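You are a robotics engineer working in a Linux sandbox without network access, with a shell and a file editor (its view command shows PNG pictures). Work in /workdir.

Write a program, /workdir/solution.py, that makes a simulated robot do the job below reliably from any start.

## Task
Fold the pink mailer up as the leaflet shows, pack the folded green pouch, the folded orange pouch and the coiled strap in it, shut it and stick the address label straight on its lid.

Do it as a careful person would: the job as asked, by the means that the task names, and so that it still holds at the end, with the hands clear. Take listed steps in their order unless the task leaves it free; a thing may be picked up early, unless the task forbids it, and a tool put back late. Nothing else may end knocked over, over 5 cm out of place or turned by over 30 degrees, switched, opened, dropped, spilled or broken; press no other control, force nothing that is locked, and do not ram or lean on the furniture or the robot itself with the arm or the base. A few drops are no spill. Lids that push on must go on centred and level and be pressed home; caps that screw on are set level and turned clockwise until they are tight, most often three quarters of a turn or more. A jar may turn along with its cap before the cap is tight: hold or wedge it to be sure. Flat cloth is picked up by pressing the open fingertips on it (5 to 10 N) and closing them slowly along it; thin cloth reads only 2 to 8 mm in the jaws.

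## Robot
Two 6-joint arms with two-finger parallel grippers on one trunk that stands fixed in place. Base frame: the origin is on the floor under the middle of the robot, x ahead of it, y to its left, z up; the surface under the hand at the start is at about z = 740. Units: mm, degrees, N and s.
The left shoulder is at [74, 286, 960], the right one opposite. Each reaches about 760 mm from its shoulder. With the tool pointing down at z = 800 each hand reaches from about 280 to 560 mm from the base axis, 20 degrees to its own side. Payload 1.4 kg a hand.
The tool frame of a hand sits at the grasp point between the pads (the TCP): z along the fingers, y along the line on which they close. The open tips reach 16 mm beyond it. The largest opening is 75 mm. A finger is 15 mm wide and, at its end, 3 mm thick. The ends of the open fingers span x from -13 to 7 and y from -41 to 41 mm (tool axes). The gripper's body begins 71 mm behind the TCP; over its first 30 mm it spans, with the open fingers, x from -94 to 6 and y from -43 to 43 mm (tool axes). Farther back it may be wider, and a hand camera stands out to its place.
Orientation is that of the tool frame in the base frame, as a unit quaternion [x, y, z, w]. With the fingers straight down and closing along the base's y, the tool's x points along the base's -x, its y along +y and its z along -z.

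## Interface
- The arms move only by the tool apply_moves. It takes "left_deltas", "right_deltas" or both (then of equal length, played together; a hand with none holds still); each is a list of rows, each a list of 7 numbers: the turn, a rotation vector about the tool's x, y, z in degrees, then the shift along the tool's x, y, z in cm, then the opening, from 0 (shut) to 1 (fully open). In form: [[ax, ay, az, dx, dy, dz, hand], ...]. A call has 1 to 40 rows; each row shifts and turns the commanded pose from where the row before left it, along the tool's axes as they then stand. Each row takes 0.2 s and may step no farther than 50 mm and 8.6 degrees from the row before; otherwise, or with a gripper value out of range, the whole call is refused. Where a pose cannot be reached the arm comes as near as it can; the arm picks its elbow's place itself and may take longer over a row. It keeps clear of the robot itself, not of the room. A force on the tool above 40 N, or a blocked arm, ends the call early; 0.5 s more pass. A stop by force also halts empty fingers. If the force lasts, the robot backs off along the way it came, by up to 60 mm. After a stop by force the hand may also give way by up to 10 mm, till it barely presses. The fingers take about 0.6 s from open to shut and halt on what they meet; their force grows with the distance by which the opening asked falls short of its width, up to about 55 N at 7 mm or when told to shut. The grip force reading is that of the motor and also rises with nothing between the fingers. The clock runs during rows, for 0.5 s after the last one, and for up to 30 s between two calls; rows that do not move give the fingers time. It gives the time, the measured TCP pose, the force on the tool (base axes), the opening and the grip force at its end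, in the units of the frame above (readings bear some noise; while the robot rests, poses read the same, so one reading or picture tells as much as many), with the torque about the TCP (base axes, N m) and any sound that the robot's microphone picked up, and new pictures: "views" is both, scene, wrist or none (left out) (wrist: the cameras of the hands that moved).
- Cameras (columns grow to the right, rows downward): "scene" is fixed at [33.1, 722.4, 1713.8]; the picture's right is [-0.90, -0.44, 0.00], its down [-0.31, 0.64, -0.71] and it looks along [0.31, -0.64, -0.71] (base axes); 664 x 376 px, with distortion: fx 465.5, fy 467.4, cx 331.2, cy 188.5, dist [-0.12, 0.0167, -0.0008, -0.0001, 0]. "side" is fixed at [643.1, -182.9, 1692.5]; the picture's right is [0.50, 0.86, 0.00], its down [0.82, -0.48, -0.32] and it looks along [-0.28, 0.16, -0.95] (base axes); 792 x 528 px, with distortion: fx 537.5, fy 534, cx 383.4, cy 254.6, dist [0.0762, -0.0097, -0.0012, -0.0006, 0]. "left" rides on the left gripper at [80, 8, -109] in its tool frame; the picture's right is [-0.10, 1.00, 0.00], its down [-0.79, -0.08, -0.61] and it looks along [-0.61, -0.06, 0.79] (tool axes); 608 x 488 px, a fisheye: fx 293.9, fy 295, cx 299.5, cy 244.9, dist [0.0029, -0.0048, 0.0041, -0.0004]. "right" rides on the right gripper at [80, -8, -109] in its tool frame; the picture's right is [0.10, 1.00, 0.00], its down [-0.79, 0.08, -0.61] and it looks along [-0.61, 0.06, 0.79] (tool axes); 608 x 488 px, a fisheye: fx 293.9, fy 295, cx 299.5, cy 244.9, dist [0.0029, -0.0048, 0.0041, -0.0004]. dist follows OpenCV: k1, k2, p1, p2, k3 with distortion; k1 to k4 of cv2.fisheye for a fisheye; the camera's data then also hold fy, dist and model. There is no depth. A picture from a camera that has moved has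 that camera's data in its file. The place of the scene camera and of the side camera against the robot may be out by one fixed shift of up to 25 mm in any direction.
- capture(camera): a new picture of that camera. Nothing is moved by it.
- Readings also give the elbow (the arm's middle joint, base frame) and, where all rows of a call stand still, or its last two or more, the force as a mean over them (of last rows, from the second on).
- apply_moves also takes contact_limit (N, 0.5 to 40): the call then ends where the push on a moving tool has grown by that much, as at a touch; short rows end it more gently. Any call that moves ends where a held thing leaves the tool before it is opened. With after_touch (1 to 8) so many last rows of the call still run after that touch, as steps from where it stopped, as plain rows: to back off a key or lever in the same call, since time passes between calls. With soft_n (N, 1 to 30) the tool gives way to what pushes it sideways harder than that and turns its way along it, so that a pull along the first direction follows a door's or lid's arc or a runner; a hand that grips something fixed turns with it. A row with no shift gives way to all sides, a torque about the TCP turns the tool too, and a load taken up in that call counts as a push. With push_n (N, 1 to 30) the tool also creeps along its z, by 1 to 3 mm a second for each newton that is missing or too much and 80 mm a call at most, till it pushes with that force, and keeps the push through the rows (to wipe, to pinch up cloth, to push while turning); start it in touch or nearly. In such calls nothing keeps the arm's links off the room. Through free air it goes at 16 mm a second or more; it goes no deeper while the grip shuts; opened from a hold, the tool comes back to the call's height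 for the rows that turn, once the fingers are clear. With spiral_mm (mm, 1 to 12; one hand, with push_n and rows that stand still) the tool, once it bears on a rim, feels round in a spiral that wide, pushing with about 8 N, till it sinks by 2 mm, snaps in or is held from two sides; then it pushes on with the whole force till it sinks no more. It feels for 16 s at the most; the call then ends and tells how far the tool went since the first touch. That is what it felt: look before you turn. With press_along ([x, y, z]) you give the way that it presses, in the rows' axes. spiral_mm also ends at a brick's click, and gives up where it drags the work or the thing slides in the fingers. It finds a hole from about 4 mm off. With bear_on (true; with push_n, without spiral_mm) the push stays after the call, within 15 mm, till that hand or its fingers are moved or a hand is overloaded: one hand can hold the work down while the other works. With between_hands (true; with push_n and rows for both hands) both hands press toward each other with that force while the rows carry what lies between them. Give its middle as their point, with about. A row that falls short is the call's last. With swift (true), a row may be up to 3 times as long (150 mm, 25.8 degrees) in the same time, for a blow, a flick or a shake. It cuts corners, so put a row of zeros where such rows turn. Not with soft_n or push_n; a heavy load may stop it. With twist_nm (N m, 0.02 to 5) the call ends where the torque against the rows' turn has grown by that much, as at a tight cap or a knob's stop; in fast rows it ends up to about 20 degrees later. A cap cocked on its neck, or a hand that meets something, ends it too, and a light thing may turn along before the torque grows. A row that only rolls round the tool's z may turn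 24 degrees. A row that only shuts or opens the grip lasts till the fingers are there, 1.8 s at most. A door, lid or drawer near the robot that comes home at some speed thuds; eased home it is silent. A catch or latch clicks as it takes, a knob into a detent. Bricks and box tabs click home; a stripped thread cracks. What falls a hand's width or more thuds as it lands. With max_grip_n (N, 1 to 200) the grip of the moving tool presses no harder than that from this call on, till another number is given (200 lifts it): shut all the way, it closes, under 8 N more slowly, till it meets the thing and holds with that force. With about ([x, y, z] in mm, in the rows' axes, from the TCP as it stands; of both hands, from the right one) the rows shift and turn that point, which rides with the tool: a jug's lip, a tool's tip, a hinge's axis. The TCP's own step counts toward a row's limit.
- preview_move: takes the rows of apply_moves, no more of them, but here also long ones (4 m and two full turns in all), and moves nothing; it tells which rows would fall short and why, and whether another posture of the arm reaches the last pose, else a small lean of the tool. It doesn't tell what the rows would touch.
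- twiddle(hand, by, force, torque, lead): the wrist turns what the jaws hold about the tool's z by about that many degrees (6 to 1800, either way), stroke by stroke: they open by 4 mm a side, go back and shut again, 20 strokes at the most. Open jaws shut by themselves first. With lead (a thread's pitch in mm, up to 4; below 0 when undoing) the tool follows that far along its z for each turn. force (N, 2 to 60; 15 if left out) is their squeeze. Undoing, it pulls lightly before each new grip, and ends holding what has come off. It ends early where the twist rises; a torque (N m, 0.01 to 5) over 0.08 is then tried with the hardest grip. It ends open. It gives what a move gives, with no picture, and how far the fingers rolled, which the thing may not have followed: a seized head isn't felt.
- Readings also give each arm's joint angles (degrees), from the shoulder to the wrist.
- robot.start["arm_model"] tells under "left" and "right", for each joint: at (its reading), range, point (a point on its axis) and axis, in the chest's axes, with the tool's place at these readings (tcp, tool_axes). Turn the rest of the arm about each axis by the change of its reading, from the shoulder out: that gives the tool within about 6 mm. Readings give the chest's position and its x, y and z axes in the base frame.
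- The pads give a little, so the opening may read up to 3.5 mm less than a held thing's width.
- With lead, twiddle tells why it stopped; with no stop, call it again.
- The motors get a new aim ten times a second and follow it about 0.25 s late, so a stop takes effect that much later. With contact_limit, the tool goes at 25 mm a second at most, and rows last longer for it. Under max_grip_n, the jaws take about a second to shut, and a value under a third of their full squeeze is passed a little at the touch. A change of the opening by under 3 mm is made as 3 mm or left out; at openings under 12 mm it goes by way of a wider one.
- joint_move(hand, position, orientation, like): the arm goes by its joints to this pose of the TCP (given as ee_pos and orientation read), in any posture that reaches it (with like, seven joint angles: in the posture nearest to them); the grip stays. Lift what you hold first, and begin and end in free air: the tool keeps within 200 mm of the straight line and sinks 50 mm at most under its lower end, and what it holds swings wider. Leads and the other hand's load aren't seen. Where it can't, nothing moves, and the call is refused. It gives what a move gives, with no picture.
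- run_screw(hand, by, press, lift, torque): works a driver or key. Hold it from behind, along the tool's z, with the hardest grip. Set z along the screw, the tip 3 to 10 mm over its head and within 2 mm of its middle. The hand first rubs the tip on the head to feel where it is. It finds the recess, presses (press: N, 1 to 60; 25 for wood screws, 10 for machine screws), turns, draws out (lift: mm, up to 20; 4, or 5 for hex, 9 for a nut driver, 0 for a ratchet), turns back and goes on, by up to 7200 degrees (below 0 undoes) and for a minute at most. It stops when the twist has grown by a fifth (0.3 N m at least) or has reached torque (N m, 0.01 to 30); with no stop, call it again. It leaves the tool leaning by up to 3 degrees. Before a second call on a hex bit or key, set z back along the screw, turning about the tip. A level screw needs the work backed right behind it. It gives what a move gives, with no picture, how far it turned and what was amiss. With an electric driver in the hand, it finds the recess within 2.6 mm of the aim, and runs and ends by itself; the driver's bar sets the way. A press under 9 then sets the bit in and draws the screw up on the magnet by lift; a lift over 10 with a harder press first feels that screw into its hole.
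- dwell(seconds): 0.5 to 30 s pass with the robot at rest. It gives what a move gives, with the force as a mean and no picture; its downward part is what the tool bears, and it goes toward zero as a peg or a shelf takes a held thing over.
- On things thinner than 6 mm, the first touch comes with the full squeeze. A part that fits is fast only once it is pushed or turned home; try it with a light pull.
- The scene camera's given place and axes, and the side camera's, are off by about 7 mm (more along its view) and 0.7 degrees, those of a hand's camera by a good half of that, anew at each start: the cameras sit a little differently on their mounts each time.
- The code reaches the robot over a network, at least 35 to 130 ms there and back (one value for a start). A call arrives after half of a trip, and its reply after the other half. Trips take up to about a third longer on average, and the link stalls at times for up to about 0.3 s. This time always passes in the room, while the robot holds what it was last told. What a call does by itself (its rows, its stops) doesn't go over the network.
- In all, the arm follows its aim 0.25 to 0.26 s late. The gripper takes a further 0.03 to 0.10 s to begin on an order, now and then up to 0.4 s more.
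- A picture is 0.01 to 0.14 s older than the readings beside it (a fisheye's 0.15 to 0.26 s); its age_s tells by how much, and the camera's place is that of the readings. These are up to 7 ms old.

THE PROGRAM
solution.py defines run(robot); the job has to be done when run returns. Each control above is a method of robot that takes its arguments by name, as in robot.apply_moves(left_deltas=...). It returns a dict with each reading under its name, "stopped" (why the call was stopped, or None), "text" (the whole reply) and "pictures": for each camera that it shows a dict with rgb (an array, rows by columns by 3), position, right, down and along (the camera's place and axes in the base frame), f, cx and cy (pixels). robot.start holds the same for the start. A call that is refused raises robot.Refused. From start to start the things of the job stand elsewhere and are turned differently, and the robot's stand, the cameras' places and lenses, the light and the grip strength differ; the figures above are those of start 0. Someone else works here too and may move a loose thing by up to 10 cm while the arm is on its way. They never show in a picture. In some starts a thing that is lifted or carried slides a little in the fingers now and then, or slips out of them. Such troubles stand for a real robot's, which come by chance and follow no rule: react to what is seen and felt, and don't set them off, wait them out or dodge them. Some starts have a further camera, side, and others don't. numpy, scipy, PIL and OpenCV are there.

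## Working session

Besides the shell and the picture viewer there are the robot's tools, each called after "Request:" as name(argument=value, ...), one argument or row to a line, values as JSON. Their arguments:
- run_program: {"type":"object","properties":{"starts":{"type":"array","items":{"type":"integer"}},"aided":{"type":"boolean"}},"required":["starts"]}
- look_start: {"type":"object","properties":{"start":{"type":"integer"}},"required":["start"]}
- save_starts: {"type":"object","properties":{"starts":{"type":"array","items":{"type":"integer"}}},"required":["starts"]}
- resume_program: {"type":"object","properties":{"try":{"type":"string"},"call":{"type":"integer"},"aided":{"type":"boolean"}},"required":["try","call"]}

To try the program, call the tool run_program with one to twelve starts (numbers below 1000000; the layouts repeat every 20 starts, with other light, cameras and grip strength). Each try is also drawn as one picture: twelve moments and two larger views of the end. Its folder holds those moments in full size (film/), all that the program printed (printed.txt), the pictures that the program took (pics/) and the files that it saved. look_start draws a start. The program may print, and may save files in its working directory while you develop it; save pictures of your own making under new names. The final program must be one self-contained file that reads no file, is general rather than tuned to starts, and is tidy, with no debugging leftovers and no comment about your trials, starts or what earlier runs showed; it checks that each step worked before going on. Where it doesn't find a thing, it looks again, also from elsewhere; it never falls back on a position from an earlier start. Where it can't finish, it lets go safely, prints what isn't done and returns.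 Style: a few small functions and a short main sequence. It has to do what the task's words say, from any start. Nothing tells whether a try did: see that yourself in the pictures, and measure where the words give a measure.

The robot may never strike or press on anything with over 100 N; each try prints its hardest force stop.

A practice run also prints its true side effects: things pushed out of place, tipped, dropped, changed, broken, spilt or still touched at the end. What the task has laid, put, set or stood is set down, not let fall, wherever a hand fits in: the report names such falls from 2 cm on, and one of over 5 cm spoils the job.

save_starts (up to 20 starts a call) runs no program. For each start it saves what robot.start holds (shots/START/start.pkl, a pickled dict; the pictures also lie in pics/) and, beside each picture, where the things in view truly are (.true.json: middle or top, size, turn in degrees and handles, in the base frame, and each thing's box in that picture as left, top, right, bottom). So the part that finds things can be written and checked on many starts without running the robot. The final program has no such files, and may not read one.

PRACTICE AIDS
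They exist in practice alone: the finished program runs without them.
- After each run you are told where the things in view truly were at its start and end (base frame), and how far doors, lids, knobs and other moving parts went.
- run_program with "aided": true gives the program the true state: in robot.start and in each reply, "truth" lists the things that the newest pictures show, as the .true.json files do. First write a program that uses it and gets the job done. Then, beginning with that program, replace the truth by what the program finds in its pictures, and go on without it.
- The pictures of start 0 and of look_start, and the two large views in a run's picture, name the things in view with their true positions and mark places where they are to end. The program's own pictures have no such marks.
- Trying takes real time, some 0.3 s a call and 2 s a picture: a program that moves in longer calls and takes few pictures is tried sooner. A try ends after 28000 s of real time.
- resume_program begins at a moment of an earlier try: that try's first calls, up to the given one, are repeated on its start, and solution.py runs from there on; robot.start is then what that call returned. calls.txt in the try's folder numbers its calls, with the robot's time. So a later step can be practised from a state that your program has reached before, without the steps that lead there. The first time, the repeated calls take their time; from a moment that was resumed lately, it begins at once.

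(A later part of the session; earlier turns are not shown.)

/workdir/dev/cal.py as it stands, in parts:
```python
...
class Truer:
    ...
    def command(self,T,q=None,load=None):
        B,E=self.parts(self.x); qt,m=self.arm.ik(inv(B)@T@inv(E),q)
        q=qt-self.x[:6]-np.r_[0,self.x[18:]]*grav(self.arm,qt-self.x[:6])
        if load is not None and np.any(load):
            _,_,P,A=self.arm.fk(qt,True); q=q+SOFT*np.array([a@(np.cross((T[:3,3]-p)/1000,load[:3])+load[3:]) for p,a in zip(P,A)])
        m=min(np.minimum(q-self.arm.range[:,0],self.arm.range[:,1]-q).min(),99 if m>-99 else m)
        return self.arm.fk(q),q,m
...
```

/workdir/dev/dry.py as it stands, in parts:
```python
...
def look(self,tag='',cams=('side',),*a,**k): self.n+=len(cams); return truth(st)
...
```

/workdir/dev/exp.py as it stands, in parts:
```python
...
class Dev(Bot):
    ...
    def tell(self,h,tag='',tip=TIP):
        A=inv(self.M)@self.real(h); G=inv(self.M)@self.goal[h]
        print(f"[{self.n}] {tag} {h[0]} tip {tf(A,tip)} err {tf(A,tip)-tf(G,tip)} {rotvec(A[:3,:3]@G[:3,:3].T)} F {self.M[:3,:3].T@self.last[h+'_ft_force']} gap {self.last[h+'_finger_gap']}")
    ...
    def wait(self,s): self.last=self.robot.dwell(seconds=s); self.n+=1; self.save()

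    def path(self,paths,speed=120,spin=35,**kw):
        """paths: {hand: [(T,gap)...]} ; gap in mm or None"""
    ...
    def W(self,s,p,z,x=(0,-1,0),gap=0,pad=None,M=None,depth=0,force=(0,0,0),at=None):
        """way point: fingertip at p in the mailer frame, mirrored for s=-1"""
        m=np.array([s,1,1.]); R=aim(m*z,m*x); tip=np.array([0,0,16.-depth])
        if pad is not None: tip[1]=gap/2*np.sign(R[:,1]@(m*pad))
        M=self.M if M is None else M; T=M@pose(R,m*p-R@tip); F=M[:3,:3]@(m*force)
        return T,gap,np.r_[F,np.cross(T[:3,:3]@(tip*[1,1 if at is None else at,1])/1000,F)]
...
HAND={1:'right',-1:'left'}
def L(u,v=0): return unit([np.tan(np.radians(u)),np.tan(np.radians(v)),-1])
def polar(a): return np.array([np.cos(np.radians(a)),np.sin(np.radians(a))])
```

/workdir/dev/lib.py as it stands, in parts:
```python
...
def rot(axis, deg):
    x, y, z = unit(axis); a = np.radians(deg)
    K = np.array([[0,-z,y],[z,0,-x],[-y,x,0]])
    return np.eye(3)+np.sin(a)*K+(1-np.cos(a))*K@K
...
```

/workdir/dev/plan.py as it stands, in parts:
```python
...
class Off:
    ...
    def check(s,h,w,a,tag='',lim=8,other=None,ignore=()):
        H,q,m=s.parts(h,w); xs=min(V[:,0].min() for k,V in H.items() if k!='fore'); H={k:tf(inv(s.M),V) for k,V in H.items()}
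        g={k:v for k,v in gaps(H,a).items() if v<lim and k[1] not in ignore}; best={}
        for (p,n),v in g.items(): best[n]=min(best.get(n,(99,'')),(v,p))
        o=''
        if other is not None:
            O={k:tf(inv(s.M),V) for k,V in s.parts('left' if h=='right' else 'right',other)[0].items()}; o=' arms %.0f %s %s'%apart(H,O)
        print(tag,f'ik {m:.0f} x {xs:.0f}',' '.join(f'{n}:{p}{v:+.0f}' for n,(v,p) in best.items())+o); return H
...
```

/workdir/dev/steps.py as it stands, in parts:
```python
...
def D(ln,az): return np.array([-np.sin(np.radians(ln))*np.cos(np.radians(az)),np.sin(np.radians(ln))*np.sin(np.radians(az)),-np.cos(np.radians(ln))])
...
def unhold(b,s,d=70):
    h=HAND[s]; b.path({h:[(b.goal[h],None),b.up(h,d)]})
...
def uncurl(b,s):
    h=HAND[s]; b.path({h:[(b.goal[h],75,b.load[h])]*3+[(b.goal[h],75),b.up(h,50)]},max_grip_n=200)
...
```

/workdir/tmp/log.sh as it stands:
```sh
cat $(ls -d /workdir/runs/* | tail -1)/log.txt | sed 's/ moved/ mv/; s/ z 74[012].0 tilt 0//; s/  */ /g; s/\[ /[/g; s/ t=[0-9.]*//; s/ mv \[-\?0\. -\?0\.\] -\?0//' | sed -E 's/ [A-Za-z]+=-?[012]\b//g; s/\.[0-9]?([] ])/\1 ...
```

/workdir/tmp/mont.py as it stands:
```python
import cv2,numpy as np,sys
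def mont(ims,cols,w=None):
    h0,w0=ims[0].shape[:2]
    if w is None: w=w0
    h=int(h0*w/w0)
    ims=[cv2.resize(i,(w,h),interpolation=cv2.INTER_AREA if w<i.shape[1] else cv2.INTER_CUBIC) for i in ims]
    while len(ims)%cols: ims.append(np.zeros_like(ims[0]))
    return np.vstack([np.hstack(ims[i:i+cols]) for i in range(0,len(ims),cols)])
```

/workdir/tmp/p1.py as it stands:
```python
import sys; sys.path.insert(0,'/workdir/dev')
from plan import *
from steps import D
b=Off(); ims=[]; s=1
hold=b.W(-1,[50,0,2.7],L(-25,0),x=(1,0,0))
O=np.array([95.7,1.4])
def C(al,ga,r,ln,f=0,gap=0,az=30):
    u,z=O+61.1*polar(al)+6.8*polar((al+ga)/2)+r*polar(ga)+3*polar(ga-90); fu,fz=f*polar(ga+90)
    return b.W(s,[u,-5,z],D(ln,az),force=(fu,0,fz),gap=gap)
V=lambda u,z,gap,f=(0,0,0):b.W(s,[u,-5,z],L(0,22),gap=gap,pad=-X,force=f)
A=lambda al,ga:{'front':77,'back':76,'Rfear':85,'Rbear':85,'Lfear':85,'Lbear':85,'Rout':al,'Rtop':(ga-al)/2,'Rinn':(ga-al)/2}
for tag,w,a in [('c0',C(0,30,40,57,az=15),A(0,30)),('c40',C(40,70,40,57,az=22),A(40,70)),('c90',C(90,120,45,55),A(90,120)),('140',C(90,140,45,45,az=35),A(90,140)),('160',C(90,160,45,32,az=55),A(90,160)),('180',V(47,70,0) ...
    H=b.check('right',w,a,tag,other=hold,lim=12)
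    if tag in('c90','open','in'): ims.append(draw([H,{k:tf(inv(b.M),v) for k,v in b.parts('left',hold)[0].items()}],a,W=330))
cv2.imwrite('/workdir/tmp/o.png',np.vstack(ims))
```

View /workdir/tmp/o.png

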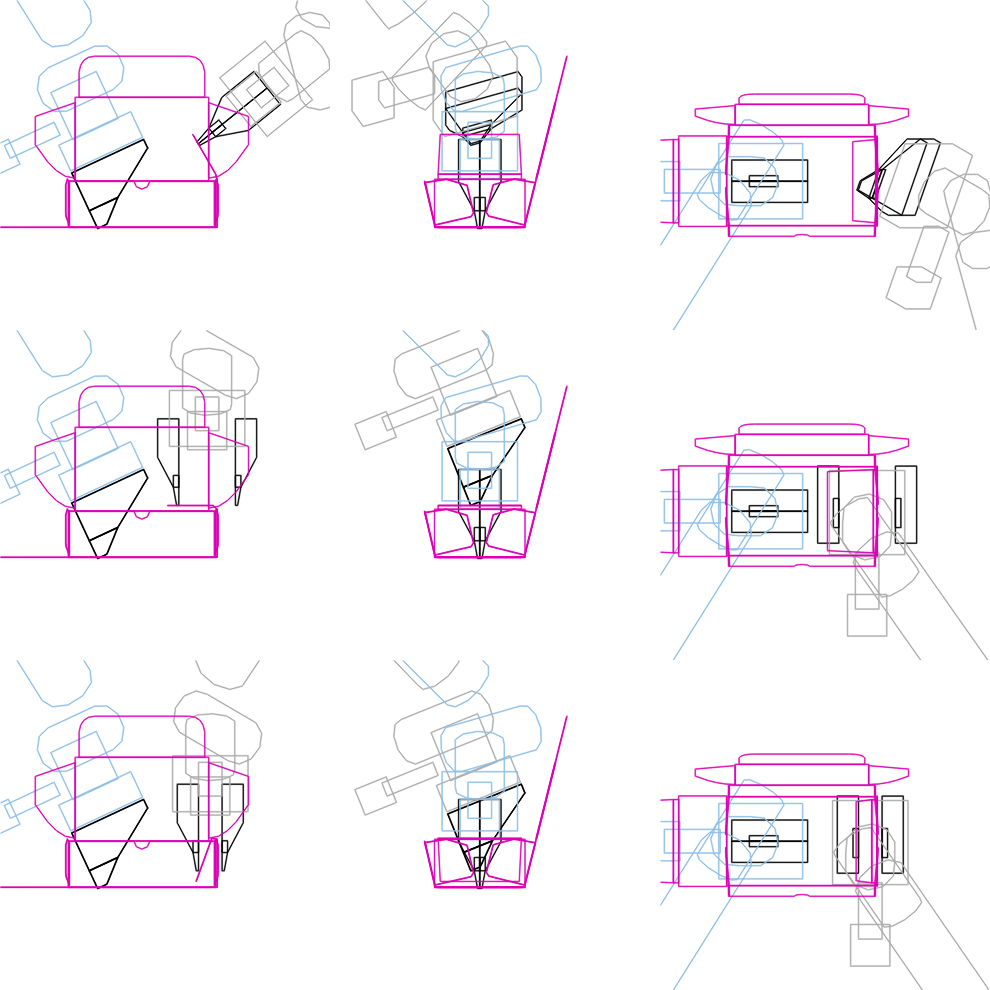

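```bash
cd /workdir
cat > solution.py <<'E'
import sys; sys.path.insert(0,'/workdir/dev')
from steps import *
def ear(b,s,k,wall=77,peak=130):
    h=HAND[s]; up=np.r_[0,k*polar(wall)[0],polar(wall)[1]]; inn=np.r_[0,-k*polar(wall)[1],polar(wall)[0]]
    def E(e,off=5,f=0,hgt=26 if k>0 else 19,r=40):
        c,n=polar(e); rad=c*X+n*inn; tan=-n*X+c*inn
        z=D(48,np.interp(e,(0,70),(15,42))) if k>0 else D(np.interp(e,(30,100),(54,45)),15)
        return b.W(s,np.array([92.4,k*56.6,1.4])+hgt*up+r*rad-off*tan,z,force=f*tan)
    b.path({h:[E(0,20,hgt=90,r=110),E(0,25,r=80,hgt=30),E(0,25)]})
    b.path({h:[E(e,5,min(1.6,e/10)) for e in range(0,peak+1,10)]},60); b.tell(h); b.wait(4); b.look('ear',(h,))
    b.path({h:[E(e) for e in (105,85,65,45)]+[E(40,15,hgt=50,r=80)]},80); b.look('rest',(h,),True)
def curl(b,s,p,d,x,tilt,F=23,grip=6,fw=0):
    h=HAND[s]; d=np.array(d,float)
    def C(z,t,g,f=0): return b.W(s,[*p,z],rot(d,fw)@(-Z*polar(t)[0]+d*polar(t)[1]),x=x,gap=g,pad=-d,force=(0,0,-f),at=np.interp(t,(-3,3),(.35,1)))
    b.path({h:[C(60,-3,75),C(12,-3,75)]}); b.path({h:[C(2.7,-3,75),C(2.7,-3,75,F)]},30)
    T,g,w=C(2.7,-3,69,F); b.path({h:[(T,45,w)]*8},max_grip_n=grip); g=b.last[h+'_finger_gap']
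    b.path({h:[(T,45,w) for T,_,w in (C(2.7,t,g,F) for t in np.linspace(-3,tilt,6))]},spin=12); b.tell(h,'tilt')
def roll(b,s):
    h=HAND[s]; O=np.array([95.7,1.4])
    def C(al,ga,r,ln,f=0,gap=0,az=30):
        u,z=O+61.1*polar(al)+6.8*polar((al+ga)/2)+r*polar(ga)+3*polar(ga-90); fu,fz=f*polar(ga+90)
        return b.W(s,[u,-5,z],D(ln,az),force=(fu,0,fz),gap=gap)
    S=lambda u,z,ln=57:b.W(s,[u,-5,z],D(ln,15))
    b.path({h:[S(250,70,45),S(245,12)]}); b.path({h:[S(240,3),S(205,3)]},40); b.tell(h); b.look('under',(h,))
    b.path({h:[C(al,al+25,38,57,1.2,az=15+al/6) for al in range(0,51,10)]},60); b.tell(h); b.look('half',(h,))
    b.path({h:[C(al,al+28,40,55,2) for al in range(60,91,10)]},60); b.tell(h); b.look('up',(h,))
    V=lambda u,z,gap,f=(0,0,0):b.W(s,[u,-5,z],L(0,22),gap=gap,pad=-X,force=f)
    b.path({h:[C(90,140,42,45,2.8,az=35)]},50); b.tell(h); b.look('140',(h,))
    b.path({h:[C(90,160,42,32,3,az=55),V(48,68,0,(0,0,-3))]},50); b.tell(h); b.look('over',(h,))
    b.path({h:[V(48,68,70,(0,0,-3))]*2+[V(52,45,66,(1,0,-3))]},50); b.tell(h); b.look('down',(h,))
    b.path({h:[V(57,35,50,(1,0,-2)),V(70,26,32,(0,0,-1))]},20); b.tell(h); b.look('in',(h,))
    b.path({h:[V(78,25,19),V(87,25,10)]},10); b.tell(h); b.look('near',(h,))
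    T=V(87,25,10)[0]; b.path({h:[(T,0)]*4}); b.tell(h); b.look('pinch',(h,))
    b.path({h:[(T,30)]*3}); b.look('open',(h,'side'))
def run(robot):
    b=Dev(robot,('033_start1',84))
    unhold(b,-1); b.look('start',('side',),True)
    hold(b,-1,45,0,F=20,ln=8,fw=20)
    ear(b,1,-1); ear(b,1,1)
    curl(b,1,(151,0),X,(0,-1,0),35,fw=10); b.wait(3); b.look('curl',('right',)); uncurl(b,1)
    roll(b,1)
E
python dev/dry.py 1 2>&1 | tail
```

```text
dry done 129
```

Request:
resume_program(
  try="033_start1",
  call=84,
  aided=true,
)

```text
start 1: the program ran to its end; ended at 274 s after 45 calls; force stops 0; side effects: post box is still touched; post box right inner is still touched; picture: runs/037_start1/film.png
truly, at the start (base frame, mm): pink mailer middle [390.0, 30.0, 741.0], turned -79.0 degrees; folded green pouch middle [590.0, -368.0, 749.0], turned -75.0 degrees; pink mailer inside top [394.0, 31.0, 743.0], turned -79.0 degrees; folded orange pouch middle [447.0, -394.0, 749.0], turned 95.0 degrees; coiled strap middle [584.0, -140.0, 749.0], turned -96.0 degrees; address label middle [617.0, 230.0, 815.0], turned -74.0 degrees; pink mailer left inner wall middle [353.0, 220.0, 741.0], turned to 0.0 degrees (shut 90.0, open 0.0); pink mailer left wall top middle [359.0, 188.0, 741.0], turned to 0.0 degrees (shut 90.0, open 0.0); pink mailer left outer wall middle [366.0, 154.0, 741.0], turned to -0.0 degrees (shut 90.0, open 0.0); pink mailer left front ear middle [283.0, 129.0, 741.0], turned to -0.0 degrees (shut 90.0, open 0.0); pink mailer left back ear middle [452.0, 162.0, 741.0], turned to 0.0 degrees (shut 90.0, open 0.0); pink mailer left lid wing middle [539.0, 168.0, 741.0], turned to 0.0 degrees (shut 90.0, open 0.0)
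truly, at the end (base frame, mm): pink mailer middle [383.0, 8.0, 741.0], turned -78.0 degrees; folded green pouch middle [590.0, -368.0, 749.0], turned -75.0 degrees; pink mailer inside top [387.0, 9.0, 743.0], turned -78.0 degrees; folded orange pouch middle [447.0, -394.0, 749.0], turned 95.0 degrees; coiled strap middle [484.0, -491.0, 749.0], turned -134.0 degrees; address label middle [617.0, 230.0, 815.0], turned -74.0 degrees; pink mailer right inner wall middle [410.0, -115.0, 764.0], turned to 28.7 degrees (shut 90.0, open 0.0); pink mailer right front ear middle [363.0, -92.0, 777.0], turned to 87.3 degrees (shut 90.0, open 0.0); pink mailer right outer wall middle [410.0, -116.0, 743.0], turned to 3.6 degrees (shut 90.0, open 0.0); pink mailer right back ear middle [448.0, -74.0, 778.0], turned to 87.4 degrees (shut 90.0, open 0.0); pink mailer right wall top middle [416.0, -143.0, 748.0], turned to 122.4 degrees (shut 90.0, open 0.0); pink mailer front wall middle [320.0, -6.0, 770.0], turned to 73.3 degrees (shut 90.0, open 0.0); pink mailer left outer wall middle [356.0, 132.0, 742.0], turned to 0.8 degrees (shut 90.0, open 0.0); pink mailer left front ear middle [295.0, 109.0, 769.0], turned to 0.3 degrees (shut 90.0, open 0.0); pink mailer back wall middle [451.0, 23.0, 770.0], turned to 66.2 degrees (shut 90.0, open 0.0); pink mailer left back ear middle [426.0, 137.0, 768.0], turned to -1.2 degrees (shut 90.0, open 0.0)
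truly, parts that move: pink mailer left inner wall turns from 90 (shut) to 0 (open) degrees: 0 at the start, 0 to 31.9 on the way, 11.8 at the end; pink mailer left wall top turns from 90 (shut) to 0 (open) degrees: 0 at the start, -0.2 to 15.1 on the way, 1.6 at the end; pink mailer left outer wall turns from 90 (shut) to 0 (open) degrees: -0 at the start, -0.2 to 2.3 on the way, 0.8 at the end; pink mailer left front ear turns from 90 (shut) to 0 (open) degrees: -0 at the start, -0 to 1.4 on the way, 0.3 at the end; pink mailer left back ear turns from 90 (shut) to 0 (open) degrees: 0 at the start, -2.6 to 7.2 on the way, -1.2 at the end; pink mailer left lid wing turns from 90 (shut) to 0 (open) degrees: 0 at the start, 0 to 0 on the way, 0 at the end; pink mailer right back ear turns from 90 (shut) to 0 (open) degrees: 0.2 at the start, -1.2 to 121.8 on the way, 87.4 at the end; pink mailer right wall top turns from 90 (shut) to 0 (open) degrees: 0 at the start, -0.4 to 133.6 on the way, 122.4 at the end
```

```bash
cd /workdir; sh tmp/log.sh; python tmp/show.py last all 0-999 5 360
```

```text
[86] start | bwall=74 fwall=77 Linn=12
[88] hold l tip [-50 -2 1] err [-5 -2 -1] [-0 1 -0] F [-2 -0 23] gap 0.0
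[90] r tip [71 -31 25] err [0 -3 -1] [-0 0 0] F [0 2 -0] gap 0.0
[92] ear | bwall=74 fwall=70 Rfear=132
[94] rest | bwall=74 fwall=70 Rfear=76
[96] r tip [71 34 36] err [1 4 2] [1 0 -0 ] F [1 -2 1] gap 0.0
[98] ear | bwall=67 fwall=70 Rbear=122 Rfear=76
[100] rest | bwall=67 fwall=70 Rbear=70 Rfear=76
[104] tilt r tip [183 -0 18] err [2 -0 -5] [0 2 -2] F [5 -5 24] gap 46.6
[106] curl | bwall=65 fwall=70 Rbear=63 Rfear=76 Rinn=6
[109] r tip [214 -1 2] err [9 3 -0] [0 -0 -0] F [3 -0 -0] gap 0.0
[110] under | bwall=64 fwall=70 Rfear=76 Rinn=7
[111] r tip [151 -4 88] err [0 0 -1] [-0 0 0] F [1 0 -0] gap 0.0
[112] half | bwall=64 fwall=70 Rbear=70 Rfear=76 Rinn=14 Rout=50 Rtop=8
[113] r tip [78 -7 102] err [0 -2 -3] [-0 0 0] F [0 1 0] gap 0.0
[114] up | bwall=64 fwall=70 Rbear=93 Rfear=93 Rinn=15 Rout=91 Rtop=9
[115] r tip [61 -7 95] err [-1 -2 -2] [-0 0 0] F [2 0 -0] gap 0.0
[116] 140 | bwall=64 fwall=70 Rbear=103 Rfear=106 Rinn=22 Rout=96 Rtop=17
[117] r tip [49 -7 66] err [1 -2 -1] [-0 0 0 ] F [-0 1 1] gap 0.0
[118] over | bwall=64 fwall=70 Rbear=103 Rfear=104 Rinn=34 Rout=92 Rtop=56
[119] r tip [107 -6 43] err [22 -1 -1] [-0 -4 -0] F [0 1 3 ] gap 67.0
[120] down | bwall=64 fwall=70 Rbear=70 Rfear=76 Rinn=41 Rout=16 Rtop=67
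[121] r tip [108 -5 27] err [22 -0 1] [-0 -4 -1 ] F [2 2 2] gap 32.6
[122] in | bwall=66 fwall=72 Rbear=84 Rfear=84 Rinn=34 Rout=4 Rtop=112
[123] r tip [109 -5 32] err [17 -0 7] [-0 -4 -0] F [0 -2 8] gap 18.9
[124] near z 745 tilt 2 | bwall=66 fwall=73 Rbear=76 Rfear=75 Rinn=14 Rout=-10 Rtop=133
[125] r tip [109 -5 32] err [17 -0 7] [-0 -4 -0] F [0 -2 9] gap 18.5
[126] pinch z 745 tilt 2 | bwall=66 fwall=74 Rbear=76 Rfear=76 Rinn=14 Rout=-10 Rtop=134
[129] open mv [-0 -1 ] 0 | bwall=66 fwall=73 Rbear=87 Rfear=87 Rinn=29 Rout=4 Rtop=122
/workdir/runs/037_start1 17
```

View /workdir/tmp/o.png

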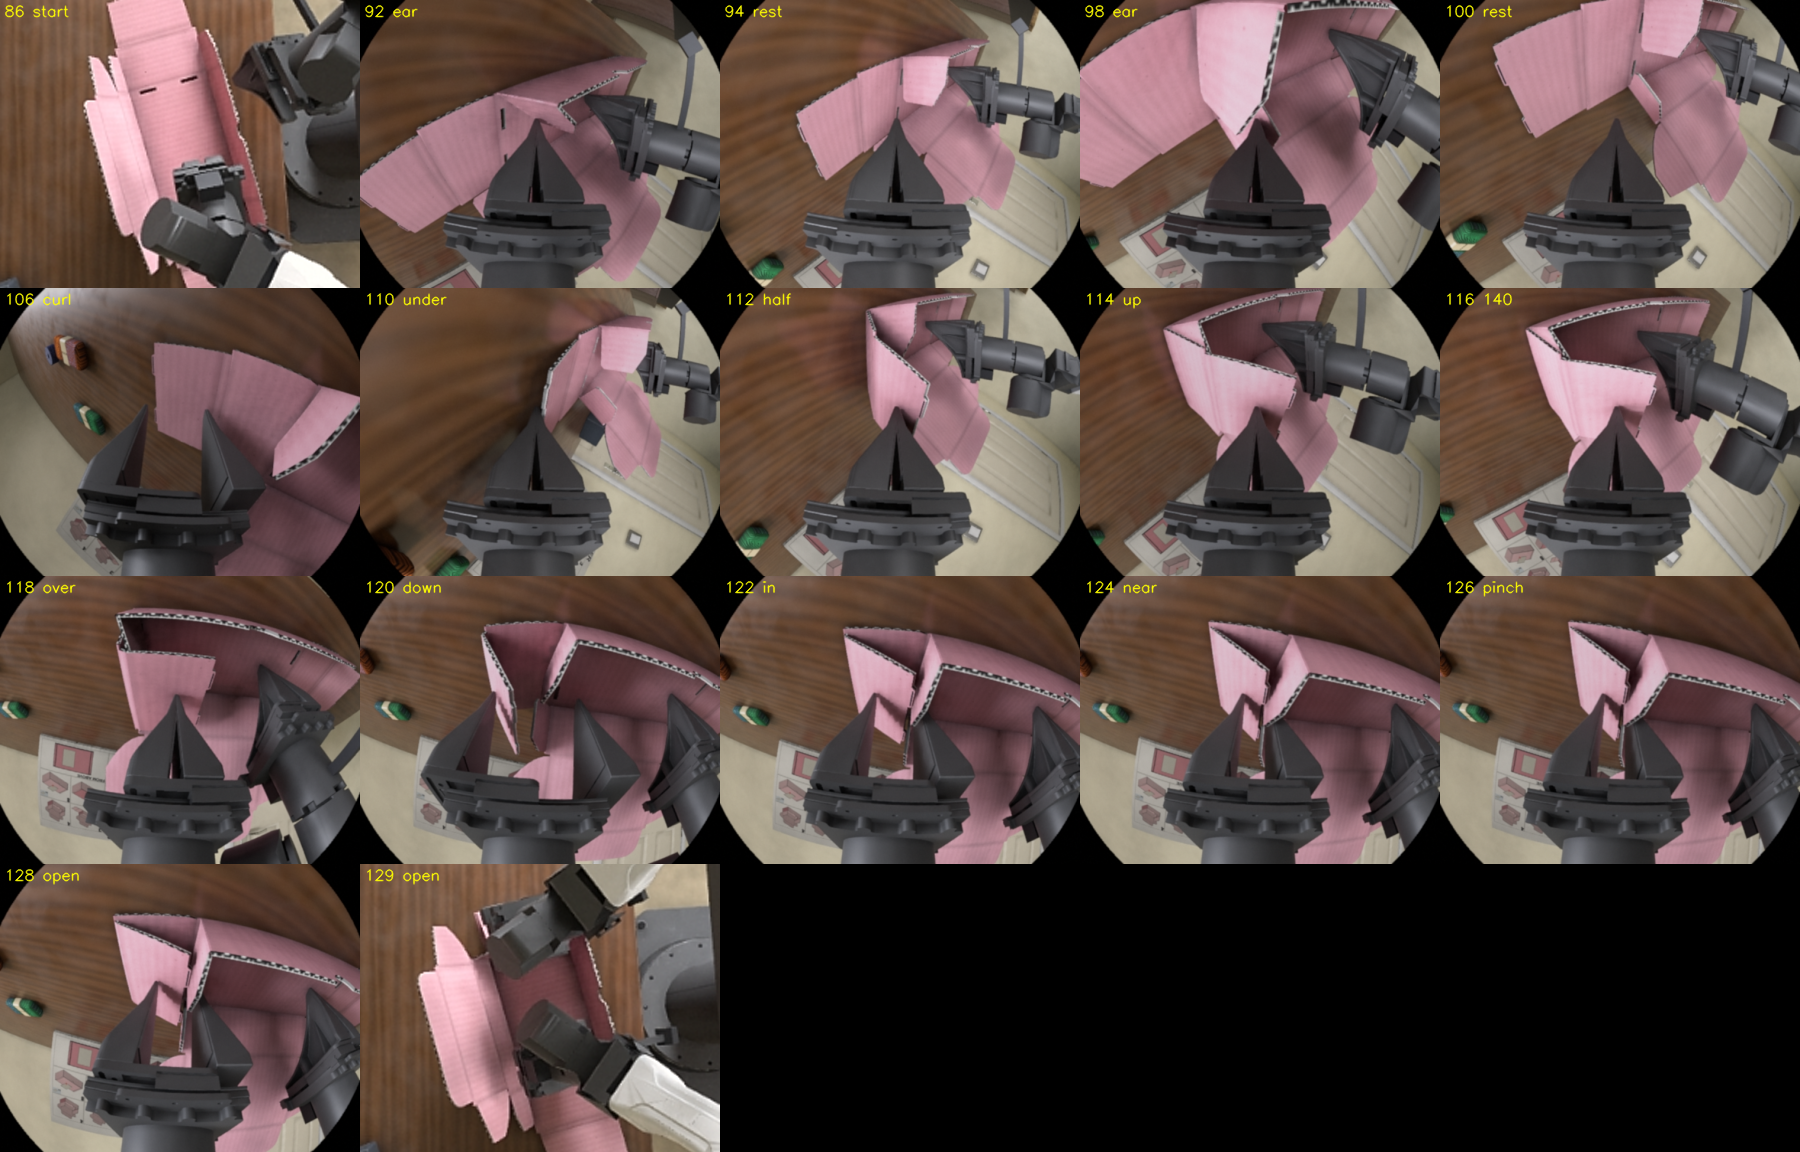

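```bash
cd /workdir
sed -i '/^def run/,$d' solution.py; sed -n '3,$p' solution.py > tmp/new.py; cat tmp/new.py >> dev/steps.py
cat >> dev/steps.py <<'E'
def straddle(b,s,ga,r,ln,fw=22,f=0,slack=1,v=-5):
    """inner pad on the inner wall (direction ga), outer pad behind the outer wall"""
    P=np.array([95.7,62.5])+6.8*polar((90+ga)/2)+r*polar(ga)+1.4*polar(ga-90)
    gap=min(75,(97+slack-P[0])/np.cos(np.radians(ln))); fu,fz=f*polar(ga+90)
    z=rot(Y,ln)@rot(X,fw)@-Z
    return b.W(s,[P[0],v,P[1]],z,x=rot(Y,ln)@-Y,gap=gap,pad=-X,force=(fu,0,fz))
E
cat > tmp/p1.py <<'E'
import sys; sys.path.insert(0,'/workdir/dev')
from plan import *
from steps import *
b=Off(); ims=[]; s=1
hold=b.W(-1,[45,0,2.7],L(-8,20))
A=lambda al,ga:{'front':70,'back':68,'Rfear':90,'Rbear':90,'Lfear':75,'Lbear':75,'Rout':al,'Rtop':(ga-al)/2,'Rinn':(ga-al)/2}
for ga,r,ln in((120,40,60),(140,40,52),(160,40,45),(180,40,35),(200,40,25),(220,40,15),(240,40,7),(260,40,2),(270,40,0)):
    w=straddle(b,1,ga,r,ln); H=b.check('right',w,A(90,ga),f'{ga} gap {w[1]:.0f}',other=hold,lim=12)
b.check('left',hold,A(90,90))
E
python tmp/p1.py
cat > solution.py <<'E'
import sys; sys.path.insert(0,'/workdir/dev')
from steps import *
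def run(robot):
    b=Dev(robot,('037_start1',114)); h='right'; S=lambda *a,**k:straddle(b,1,*a,**k)
    b.path({h:[S(120,40,60,f=2,slack=8),S(140,40,52,f=2.5,slack=4)]},40); b.tell(h); b.look('140',(h,))
    for A in(((160,40,45),(180,40,35)),((200,40,25),(220,40,15)),((240,40,7),),((255,40,3),),((265,40,0),)):
        b.path({h:[S(*a,f=3 if a[0]<230 else 1) for a in A]},30,20); b.tell(h); b.look(str(A[-1][0]),(h,))
    T=S(270,40,0)[0]; b.path({h:[(T,0)]*4}); b.tell(h); b.look('pinch',(h,))
    b.path({h:[(T,30)]*3}); b.look('open',(h,'side'))
E
```

```text
120 gap 46 ik 36 x 241 Rinn:tip+1-2 Rout:tip-1-1 Rtop:tip-1-1 Rfear:tip-1+9 arms 69 tip+1 body
140 gap 57 ik 38 x 241 Rinn:tip+1-2 Rout:tip-1-0 Rtop:tip-1+9 Rfear:tip-1+6 arms 57 tip+1 body
160 gap 61 ik 40 x 241 Rinn:tip+1-1 Rout:tip-1-0 Rfear:tip-1+3 arms 53 tip+1 body
180 gap 58 ik 44 x 241 Rinn:tip+1-1 Rout:tip-1-1 Rfear:tip-1+1 arms 57 tip+1 body
200 gap 51 ik 49 x 241 Rinn:tip+1-1 Rout:tip-1+0 Rfear:tip-1+2 arms 61 fin+1 body
220 gap 41 ik 54 x 241 Rinn:tip+1-1 Rout:tip-1+0 Rtop:tip-1+9 Rfear:tip-1+3 Rbear:tip-1+10 arms 56 body body
240 gap 30 ik 58 x 241 Rinn:tip+1-1 Rout:tip-1+1 Rtop:tip-1+5 Rfear:tip-1+3 Rbear:tip-1+8 arms 52 body body
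260 gap 17 ik 61 x 241 Rtop:fin-1+2 Rinn:tip+1-0 Rfear:tip-1+4 Rbear:fin-1+6 Rout:tip-1+1 arms 52 body body
270 gap 11 ik 61 x 241 Rout:fin-1+1 Rtop:fin+1+0 Rinn:fin+1+0 Rfear:tip+1+4 Rbear:fin+1+4 arms 53 body body
 ik 66 x 250 table:tip+1-0 base:tip+1-2 Lfear:body+5
```

Request:
resume_program(
  try="037_start1",
  call=114,
  aided=true,
)

```text
start 1: the program ran to its end; ended at 274 s after 17 calls; force stops 0; side effects: post box is still touched; post box right side is still touched; post box right inner is still touched; picture: runs/038_start1/film.png
truly, at the start (base frame, mm): pink mailer middle [390.0, 30.0, 741.0], turned -79.0 degrees; folded green pouch middle [590.0, -368.0, 749.0], turned -75.0 degrees; pink mailer inside top [394.0, 31.0, 743.0], turned -79.0 degrees; folded orange pouch middle [447.0, -394.0, 749.0], turned 95.0 degrees; coiled strap middle [584.0, -140.0, 749.0], turned -96.0 degrees; address label middle [617.0, 230.0, 815.0], turned -74.0 degrees; pink mailer left inner wall middle [353.0, 220.0, 741.0], turned to 0.0 degrees (shut 90.0, open 0.0); pink mailer left wall top middle [359.0, 188.0, 741.0], turned to 0.0 degrees (shut 90.0, open 0.0); pink mailer left outer wall middle [366.0, 154.0, 741.0], turned to -0.0 degrees (shut 90.0, open 0.0); pink mailer left front ear middle [283.0, 129.0, 741.0], turned to -0.0 degrees (shut 90.0, open 0.0); pink mailer left back ear middle [452.0, 162.0, 741.0], turned to 0.0 degrees (shut 90.0, open 0.0); pink mailer left lid wing middle [539.0, 168.0, 741.0], turned to 0.0 degrees (shut 90.0, open 0.0)
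truly, at the end (base frame, mm): pink mailer middle [384.0, 8.0, 741.0], turned -78.0 degrees; folded green pouch middle [590.0, -368.0, 749.0], turned -75.0 degrees; pink mailer inside top [388.0, 8.0, 743.0], turned -78.0 degrees; folded orange pouch middle [447.0, -394.0, 749.0], turned 95.0 degrees; coiled strap middle [484.0, -491.0, 749.0], turned -134.0 degrees; address label middle [617.0, 230.0, 815.0], turned -74.0 degrees; pink mailer right inner wall middle [399.0, -63.0, 788.0], turned to 107.5 degrees (shut 90.0, open 0.0); pink mailer right wall top middle [404.0, -85.0, 806.0], turned to 27.2 degrees (shut 90.0, open 0.0); pink mailer right outer wall middle [404.0, -87.0, 772.0], turned to 89.1 degrees (shut 90.0, open 0.0); pink mailer right front ear middle [362.0, -92.0, 777.0], turned to 89.2 degrees (shut 90.0, open 0.0); pink mailer right back ear middle [449.0, -73.0, 779.0], turned to 89.1 degrees (shut 90.0, open 0.0); pink mailer front wall middle [319.0, -7.0, 770.0], turned to 71.1 degrees (shut 90.0, open 0.0); pink mailer left outer wall middle [357.0, 131.0, 741.0], turned to 0.0 degrees (shut 90.0, open 0.0); pink mailer left front ear middle [294.0, 108.0, 769.0], turned to 0.3 degrees (shut 90.0, open 0.0); pink mailer back wall middle [452.0, 22.0, 769.0], turned to 64.4 degrees (shut 90.0, open 0.0); pink mailer left back ear middle [427.0, 137.0, 768.0], turned to -1.2 degrees (shut 90.0, open 0.0)
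truly, parts that move: pink mailer left inner wall turns from 90 (shut) to 0 (open) degrees: 0 at the start, 0 to 11.8 on the way, 11.8 at the end; pink mailer left wall top turns from 90 (shut) to 0 (open) degrees: 0 at the start, 0 to 1.6 on the way, 1.6 at the end; pink mailer left outer wall turns from 90 (shut) to 0 (open) degrees: -0 at the start, -0 to -0 on the way, 0 at the end; pink mailer left front ear turns from 90 (shut) to 0 (open) degrees: -0 at the start, -0 to 0.3 on the way, 0.3 at the end; pink mailer left back ear turns from 90 (shut) to 0 (open) degrees: 0 at the start, -1.2 to 0 on the way, -1.2 at the end; pink mailer left lid wing turns from 90 (shut) to 0 (open) degrees: 0 at the start, 0 to 0 on the way, 0 at the end; pink mailer back wall turns from 90 (shut) to 0 (open) degrees: 74.5 at the start, 63.9 to 74.5 on the way, 64.4 at the end; pink mailer front wall turns from 90 (shut) to 0 (open) degrees: 76.8 at the start, 70.5 to 76.8 on the way, 71.1 at the end
```

```bash
cd /workdir; sh tmp/log.sh; python tmp/show.py last right 0-999 4 400
```

```text
[115] r tip [81 -7 72] err [-0 -2 1] [-0 1 0] F [1 2 0] gap 60.3
[116] 140 | bwall=64 fwall=70 Rbear=100 Rfear=102 Rinn=23 Rout=94 Rtop=15
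[117] r tip [76 -7 48] err [2 -2 -4] [-1 0 -0] F [0 -0 2] gap 57.4
[118] 180 | bwall=64 fwall=70 Rbear=96 Rfear=96 Rinn=34 Rout=89 Rtop=59
[119] r tip [79 -5 38] err [1 -0 3] [-0 1 -0] F [-0 0 4] gap 41.4
[120] 220 | bwall=64 fwall=70 Rbear=90 Rfear=90 Rinn=87 Rout=89 Rtop=39
[121] r tip [79 -5 38] err [-3 -0 10 ] [-0 2 -0] F [2 -1 7] gap 34.0
[122] 240 | bwall=64 fwall=70 Rbear=89 Rfear=89 Rinn=102 Rout=89 Rtop=32
[123] r tip [80 -6 38 ] err [-7 -1 13] [-0 4 -0] F [4 -4 8] gap 32.2
[124] 255 | bwall=64 fwall=70 Rbear=89 Rfear=89 Rinn=107 Rout=89 Rtop=28
[125] r tip [80 -6 37] err [-10 -1 14] [-0 4 -0] F [3 -4 10] gap 31.1
[126] 265 | bwall=64 fwall=71 Rbear=89 Rfear=90 Rinn=110 Rout=90 Rtop=28
[127] r tip [80 -5 37] err [-12 -0 15] [-0 4 -0] F [2 -4 10] gap 31.1
[128] pinch | bwall=64 fwall=71 Rbear=89 Rfear=90 Rinn=110 Rout=90 Rtop=28
[131] open | bwall=64 fwall=71 Rbear=89 Rfear=89 Rinn=107 Rout=89 Rtop=27
/workdir/runs/038_start1 8
```

View /workdir/tmp/o.png

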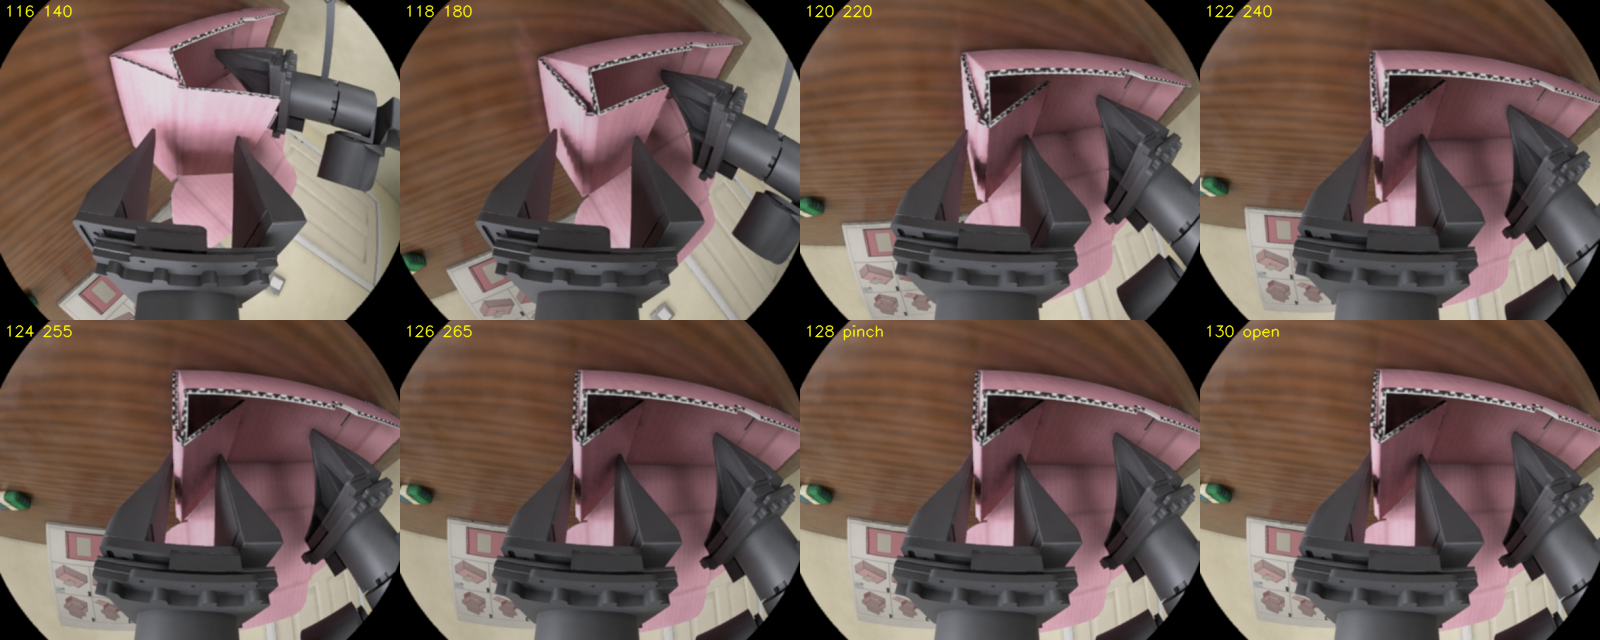

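```bash
cd /workdir
grep -n "ear=15\|ear=11[34]" runs/*/log.txt | cut -c1-220 | head -12; grep -n "bwall" runs/032_start1/log.txt runs/033_start1/log.txt | sed -E 's/ [A-Za-z]+=-?[012]\b//g; s/moved.*\|//' | cut -c1-120 | head -50
```

```text
runs/011_start1/log.txt:5:[56] at130 t=106.2 moved [0. 0.] 0 z 742.0 tilt 0 | Rfear=114
runs/011_start1/log.txt:11:[64] at170 t=122.1 moved [0. 0.] 0 z 742.0 tilt 0 | Rfear=156
runs/035_start1/log.txt:60:[105] down t=234.3 moved [-7.  1.] -1 z 741.0 tilt 0 | bwall=55 fwall=5 Lbear=-1 Ltop=1 Rbear=157 Rinn=8 Rout=116 Rtop=4
runs/035_start1/log.txt:62:[107] in t=237.4 moved [-7.  1.] 0 z 741.0 tilt 0 | bwall=38 fwall=5 Lbear=-1 Ltop=1 Rbear=155 Rinn=8 Rout=128 Rtop=7
runs/035_start1/log.txt:67:[114] open t=242.5 moved [-8.  3.] 0 z 741.0 tilt 0 | bwall=43 fwall=5 Lbear=-1 Ltop=1 Rbear=114 Rinn=8 Rout=106 Rtop=1
runs/032_start1/log.txt:6:[16] curl t=40.7  bwall=8 Lbear=7
runs/032_start1/log.txt:8:[19] under t=46.6  bwall=3
runs/032_start1/log.txt:11:[23] up t=55.3  bwall=74 lid=11
runs/032_start1/log.txt:12:[27] low t=63.4  bwall=34
runs/032_start1/log.txt:15:[31] over t=75.3  bwall=136 lid=10
runs/032_start1/log.txt:16:[33] over t=83.0  bwall=137 Lbear=-3 lid=10
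runs/032_start1/log.txt:23:[47] curl t=110.6  bwall=75 fwall=5
runs/032_start1/log.txt:25:[50] rest t=116.5  bwall=75 fwall=5
runs/032_start1/log.txt:32:[55] pad t=126.4  bwall=75 fwall=8
runs/032_start1/log.txt:35:[57] a30 t=128.1  bwall=75 fwall=20
runs/032_start1/log.txt:38:[59] a60 t=130.0  bwall=75 fwall=41
runs/032_start1/log.txt:41:[61] a136 t=133.7  bwall=74 fwall=134
runs/032_start1/log.txt:42:[63] held t=141.4  bwall=74 fwall=134
runs/032_start1/log.txt:44:[66] rest t=144.3  bwall=74 fwall=79
runs/033_start1/log.txt:11:[34] curl t=85.9  bwall=7 Lbear=6 Linn=12
runs/033_start1/log.txt:13:[37] under t=91.8  bwall=3 Linn=12
runs/033_start1/log.txt:16:[41] up t=100.6  bwall=75 Linn=12 lid=10
runs/033_start1/log.txt:17:[45] low t=108.7  bwall=35 Linn=12
runs/033_start1/log.txt:22:[54] rest t=132.8  bwall=78 Linn=12
runs/033_start1/log.txt:30:[73] pad t=173.9  bwall=75 fwall=6 Linn=12
runs/033_start1/log.txt:32:[75] a30 t=175.6  bwall=75 fwall=24 Linn=12
runs/033_start1/log.txt:34:[77] a60 t=177.6  bwall=75 fwall=51 Linn=12
runs/033_start1/log.txt:36:[79] a136 t=181.4  bwall=74 fwall=131
runs/033_start1/log.txt:37:[81] held t=189.0  bwall=74 fwall=131
runs/033_start1/log.txt:38:[84] rest t=191.9  bwall=74 fwall=77 Linn=12
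runs/033_start1/log.txt:40:[89] ear t=204.7  bwall=74 fwall=95 Rfear=30
runs/033_start1/log.txt:41:[91] rest t=207.0  bwall=74 fwall=77 Rfear=14
runs/033_start1/log.txt:43:[95] ear t=216.9  bwall=75 fwall=77 Rbear=110 Rfear=14
runs/033_start1/log.txt:44:[97] rest t=219.2  bwall=75 fwall=77 Rbear=62
runs/033_start1/log.txt:46:[100] under t=223.5  bwall=75 fwall=77 Linn=12
runs/033_start1/log.txt:48:[102] up t=228.2  bwall=75 fwall=77 Rbear=62 Rfear=14
runs/033_start1/log.txt:50:[104] over t=230.5  bwall=75 fwall=77 Rbear=62 Rfear=14
runs/033_start1/log.txt:52:[106] down t=232.8  bwall=75 fwall=77 Rbear=62 Rfear=14
runs/033_start1/log.txt:54:[108] in t=235.3  bwall=75 fwall=77 Rbear=62 Rfear=14
runs/033_start1/log.txt:56:[110] near t=237.2  bwall=75 fwall=77 Rbear=62 Rfear=14
runs/033_start1/log.txt:58:[112] pinch t=238.9  bwall=75 fwall=77 Rbear=62 Rfear=14
runs/033_start1/log.txt:59:[115] open t=240.3  bwall=75 fwall=77 Rbear=62 Rfear=14
```

```bash
cd /workdir; cat > solution.py <<'E'
import sys; sys.path.insert(0,'/workdir/dev')
from steps import *
def run(robot):
    b=Dev(robot,('033_start1',84)); h='right'
    def P(a,r,f=0,ln=25):
        v,z=np.array([56.6,1.4])+r*polar(a)+1.4*polar(a-90); F=f*polar(a+90)
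        return b.W(1,[65,-v,z],L(-30,ln),x=(1,0,0),gap=25,pad=-Y,force=(0,-F[0],F[1]))
    def I(a,r,f=0):
        v,z=np.array([56.6,1.4])+r*polar(a)+4.2*polar(a+90); F=f*polar(a-90)
        return b.W(1,[65,-v,z],L(-25,0),x=(1,0,0),force=(0,-F[0],F[1]))
    see=lambda t:b.look(t,(h,),only=('fwall',))
    def over(a,f,secs):
        b.path({h:[P(62,90),P(62,51)]+[P(x,51,f*min(1,(x-70)/20)) for x in range(70,a+1,10)]},60); see('over'); b.tell(h)
        for _ in range(secs//10): b.wait(10)
        b.path({h:[P(x,51,0) for x in range(a-10,55,-10)]},60); see(f'rest {a} {secs}'); b.path({h:[P(60,90)]})
    over(140,5,30); b.wait(10); see('later')
    over(140,9,60)
    for a in(72,66,60,50):
        b.path({h:[I(100,90),I(100,50),I(a,50,(80-a)/10)]},40); see('back'); b.wait(2); b.path({h:[I(100,50),I(100,90)]},40); see(f'rest {a}')
        if a in(66,50): over(90,3,0); over(90,3,10)
E
```

```text
(no output)
```

Request:
resume_program(
  try="033_start1",
  call=84,
  aided=true,
)

```text
start 1: the program ran to its end; ended at 389 s after 63 calls; force stops 0; side effects: post box is still touched; picture: runs/039_start1/film.png
truly, at the start (base frame, mm): pink mailer middle [390.0, 30.0, 741.0], turned -79.0 degrees; folded green pouch middle [590.0, -368.0, 749.0], turned -75.0 degrees; pink mailer inside top [394.0, 31.0, 743.0], turned -79.0 degrees; folded orange pouch middle [447.0, -394.0, 749.0], turned 95.0 degrees; coiled strap middle [584.0, -140.0, 749.0], turned -96.0 degrees; address label middle [617.0, 230.0, 815.0], turned -74.0 degrees; pink mailer left inner wall middle [353.0, 220.0, 741.0], turned to 0.0 degrees (shut 90.0, open 0.0); pink mailer left wall top middle [359.0, 188.0, 741.0], turned to 0.0 degrees (shut 90.0,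 open 0.0); pink mailer left outer wall middle [366.0, 154.0, 741.0], turned to -0.0 degrees (shut 90.0, open 0.0); pink mailer left front ear middle [283.0, 129.0, 741.0], turned to -0.0 degrees (shut 90.0, open 0.0); pink mailer left back ear middle [452.0, 162.0, 741.0], turned to 0.0 degrees (shut 90.0, open 0.0); pink mailer left lid wing middle [539.0, 168.0, 741.0], turned to 0.0 degrees (shut 90.0, open 0.0)
truly, at the end (base frame, mm): pink mailer middle [384.0, 7.0, 741.0], turned -78.0 degrees; folded green pouch middle [590.0, -368.0, 749.0], turned -75.0 degrees; pink mailer inside top [388.0, 8.0, 743.0], turned -78.0 degrees; folded orange pouch middle [447.0, -394.0, 749.0], turned 95.0 degrees; coiled strap middle [484.0, -491.0, 749.0], turned -134.0 degrees; address label middle [617.0, 230.0, 815.0], turned -74.0 degrees; pink mailer left outer wall middle [357.0, 131.0, 741.0], turned to 0.0 degrees (shut 90.0, open 0.0); pink mailer left back ear middle [423.0, 136.0, 769.0], turned to -1.2 degrees (shut 90.0, open 0.0); pink mailer back wall middle [447.0, 21.0, 771.0], turned to 74.5 degrees (shut 90.0, open 0.0); pink mailer right front ear middle [339.0, -123.0, 767.0], turned to 0.0 degrees (shut 90.0, open 0.0); pink mailer left front ear middle [290.0, 107.0, 767.0], turned to 0.3 degrees (shut 90.0, open 0.0); pink mailer left wall top middle [350.0, 164.0, 742.0], turned to 1.6 degrees (shut 90.0, open 0.0); pink mailer front wall middle [314.0, -8.0, 768.0], turned to 59.4 degrees (shut 90.0, open 0.0); pink mailer left lid wing middle [446.0, 130.0, 854.0], turned to 0.0 degrees (shut 90.0, open 0.0); pink mailer left inner wall middle [343.0, 196.0, 749.0], turned to 11.8 degrees (shut 90.0, open 0.0); pink mailer lid middle [469.0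, 25.0, 853.0], turned to 0.7 degrees (shut 90.0, open 0.0)
truly, parts that move: pink mailer left inner wall turns from 90 (shut) to 0 (open) degrees: 0 at the start, 0 to 11.8 on the way, 11.8 at the end; pink mailer left wall top turns from 90 (shut) to 0 (open) degrees: 0 at the start, 0 to 1.6 on the way, 1.6 at the end; pink mailer left outer wall turns from 90 (shut) to 0 (open) degrees: -0 at the start, -0 to -0 on the way, 0 at the end; pink mailer left front ear turns from 90 (shut) to 0 (open) degrees: -0 at the start, -0 to 0.3 on the way, 0.3 at the end; pink mailer left back ear turns from 90 (shut) to 0 (open) degrees: 0 at the start, -1.2 to 0 on the way, -1.2 at the end; pink mailer left lid wing turns from 90 (shut) to 0 (open) degrees: 0 at the start, 0 to 0 on the way, 0 at the end; pink mailer back wall turns from 90 (shut) to 0 (open) degrees: 74.5 at the start, 74.5 to 74.5 on the way, 74.5 at the end; pink mailer front wall turns from 90 (shut) to 0 (open) degrees: 76.8 at the start, 38.2 to 101.6 on the way, 59.4 at the end
```

```bash
cd /workdir; sh tmp/log.sh; grep -o "front wall turns[^;]*" runs/039*/printed.txt | head -2
```

```text
[86] over | fwall=77
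[86] r tip [70 0 39] err [5 7 -1] [1 -1 -1] F [0 -0 2] gap 25.2
[91] rest 140 30 | fwall=58
[94] later | fwall=61
[96] over | fwall=77
[96] r tip [77 6 37] err [12 13 -3] [2 -2 -2] F [1 -3 1] gap 25.2
[104] rest 140 60 mv [1 -0] 0 | fwall=59
[107] back mv [1 -0] 0 | fwall=61
[110] rest 72 mv [1 -0] 0 | fwall=61
[112] back mv [1 -0] 0 | fwall=58
[115] rest 66 mv [1 -0] 0 | fwall=61
[117] over mv [1 -0] 0 | fwall=101
[117] r tip [65 -36 62] err [0 10 4] [2 0 -0] F [0 -4 -0] gap 25.2
[119] rest 90 0 mv [1 -0] 0 | fwall=77
[122] over mv [1 -0] 0 | fwall=102
[122] r tip [65 -35 63] err [0 11 5] [2 0 -0] F [0 -3 0] gap 25.2
[125] rest 90 10 mv [1 -0] 0 | fwall=77
[128] back mv [1 -0] 0 | fwall=51
[131] rest 60 mv [1 -0] 0 | fwall=61
[133] back mv [1 -0] 0 | fwall=38
[136] rest 50 mv [1 -0] 0 | fwall=59
[138] over mv [1 -0] 0 | fwall=74
[138] r tip [62 -24 71] err [-2 21 13] [4 0 -0] F [-1 -0 0] gap 25.2
[140] rest 90 0 mv [1 -0] 0 | fwall=59
[143] over mv [1 -0] 0 | fwall=82
[143] r tip [65 -28 70] err [0 18 12] [3 0 -0] F [-0 -2 -0] gap 25.2
[146] rest 90 10 mv [1 -0] 0 | fwall=60
```

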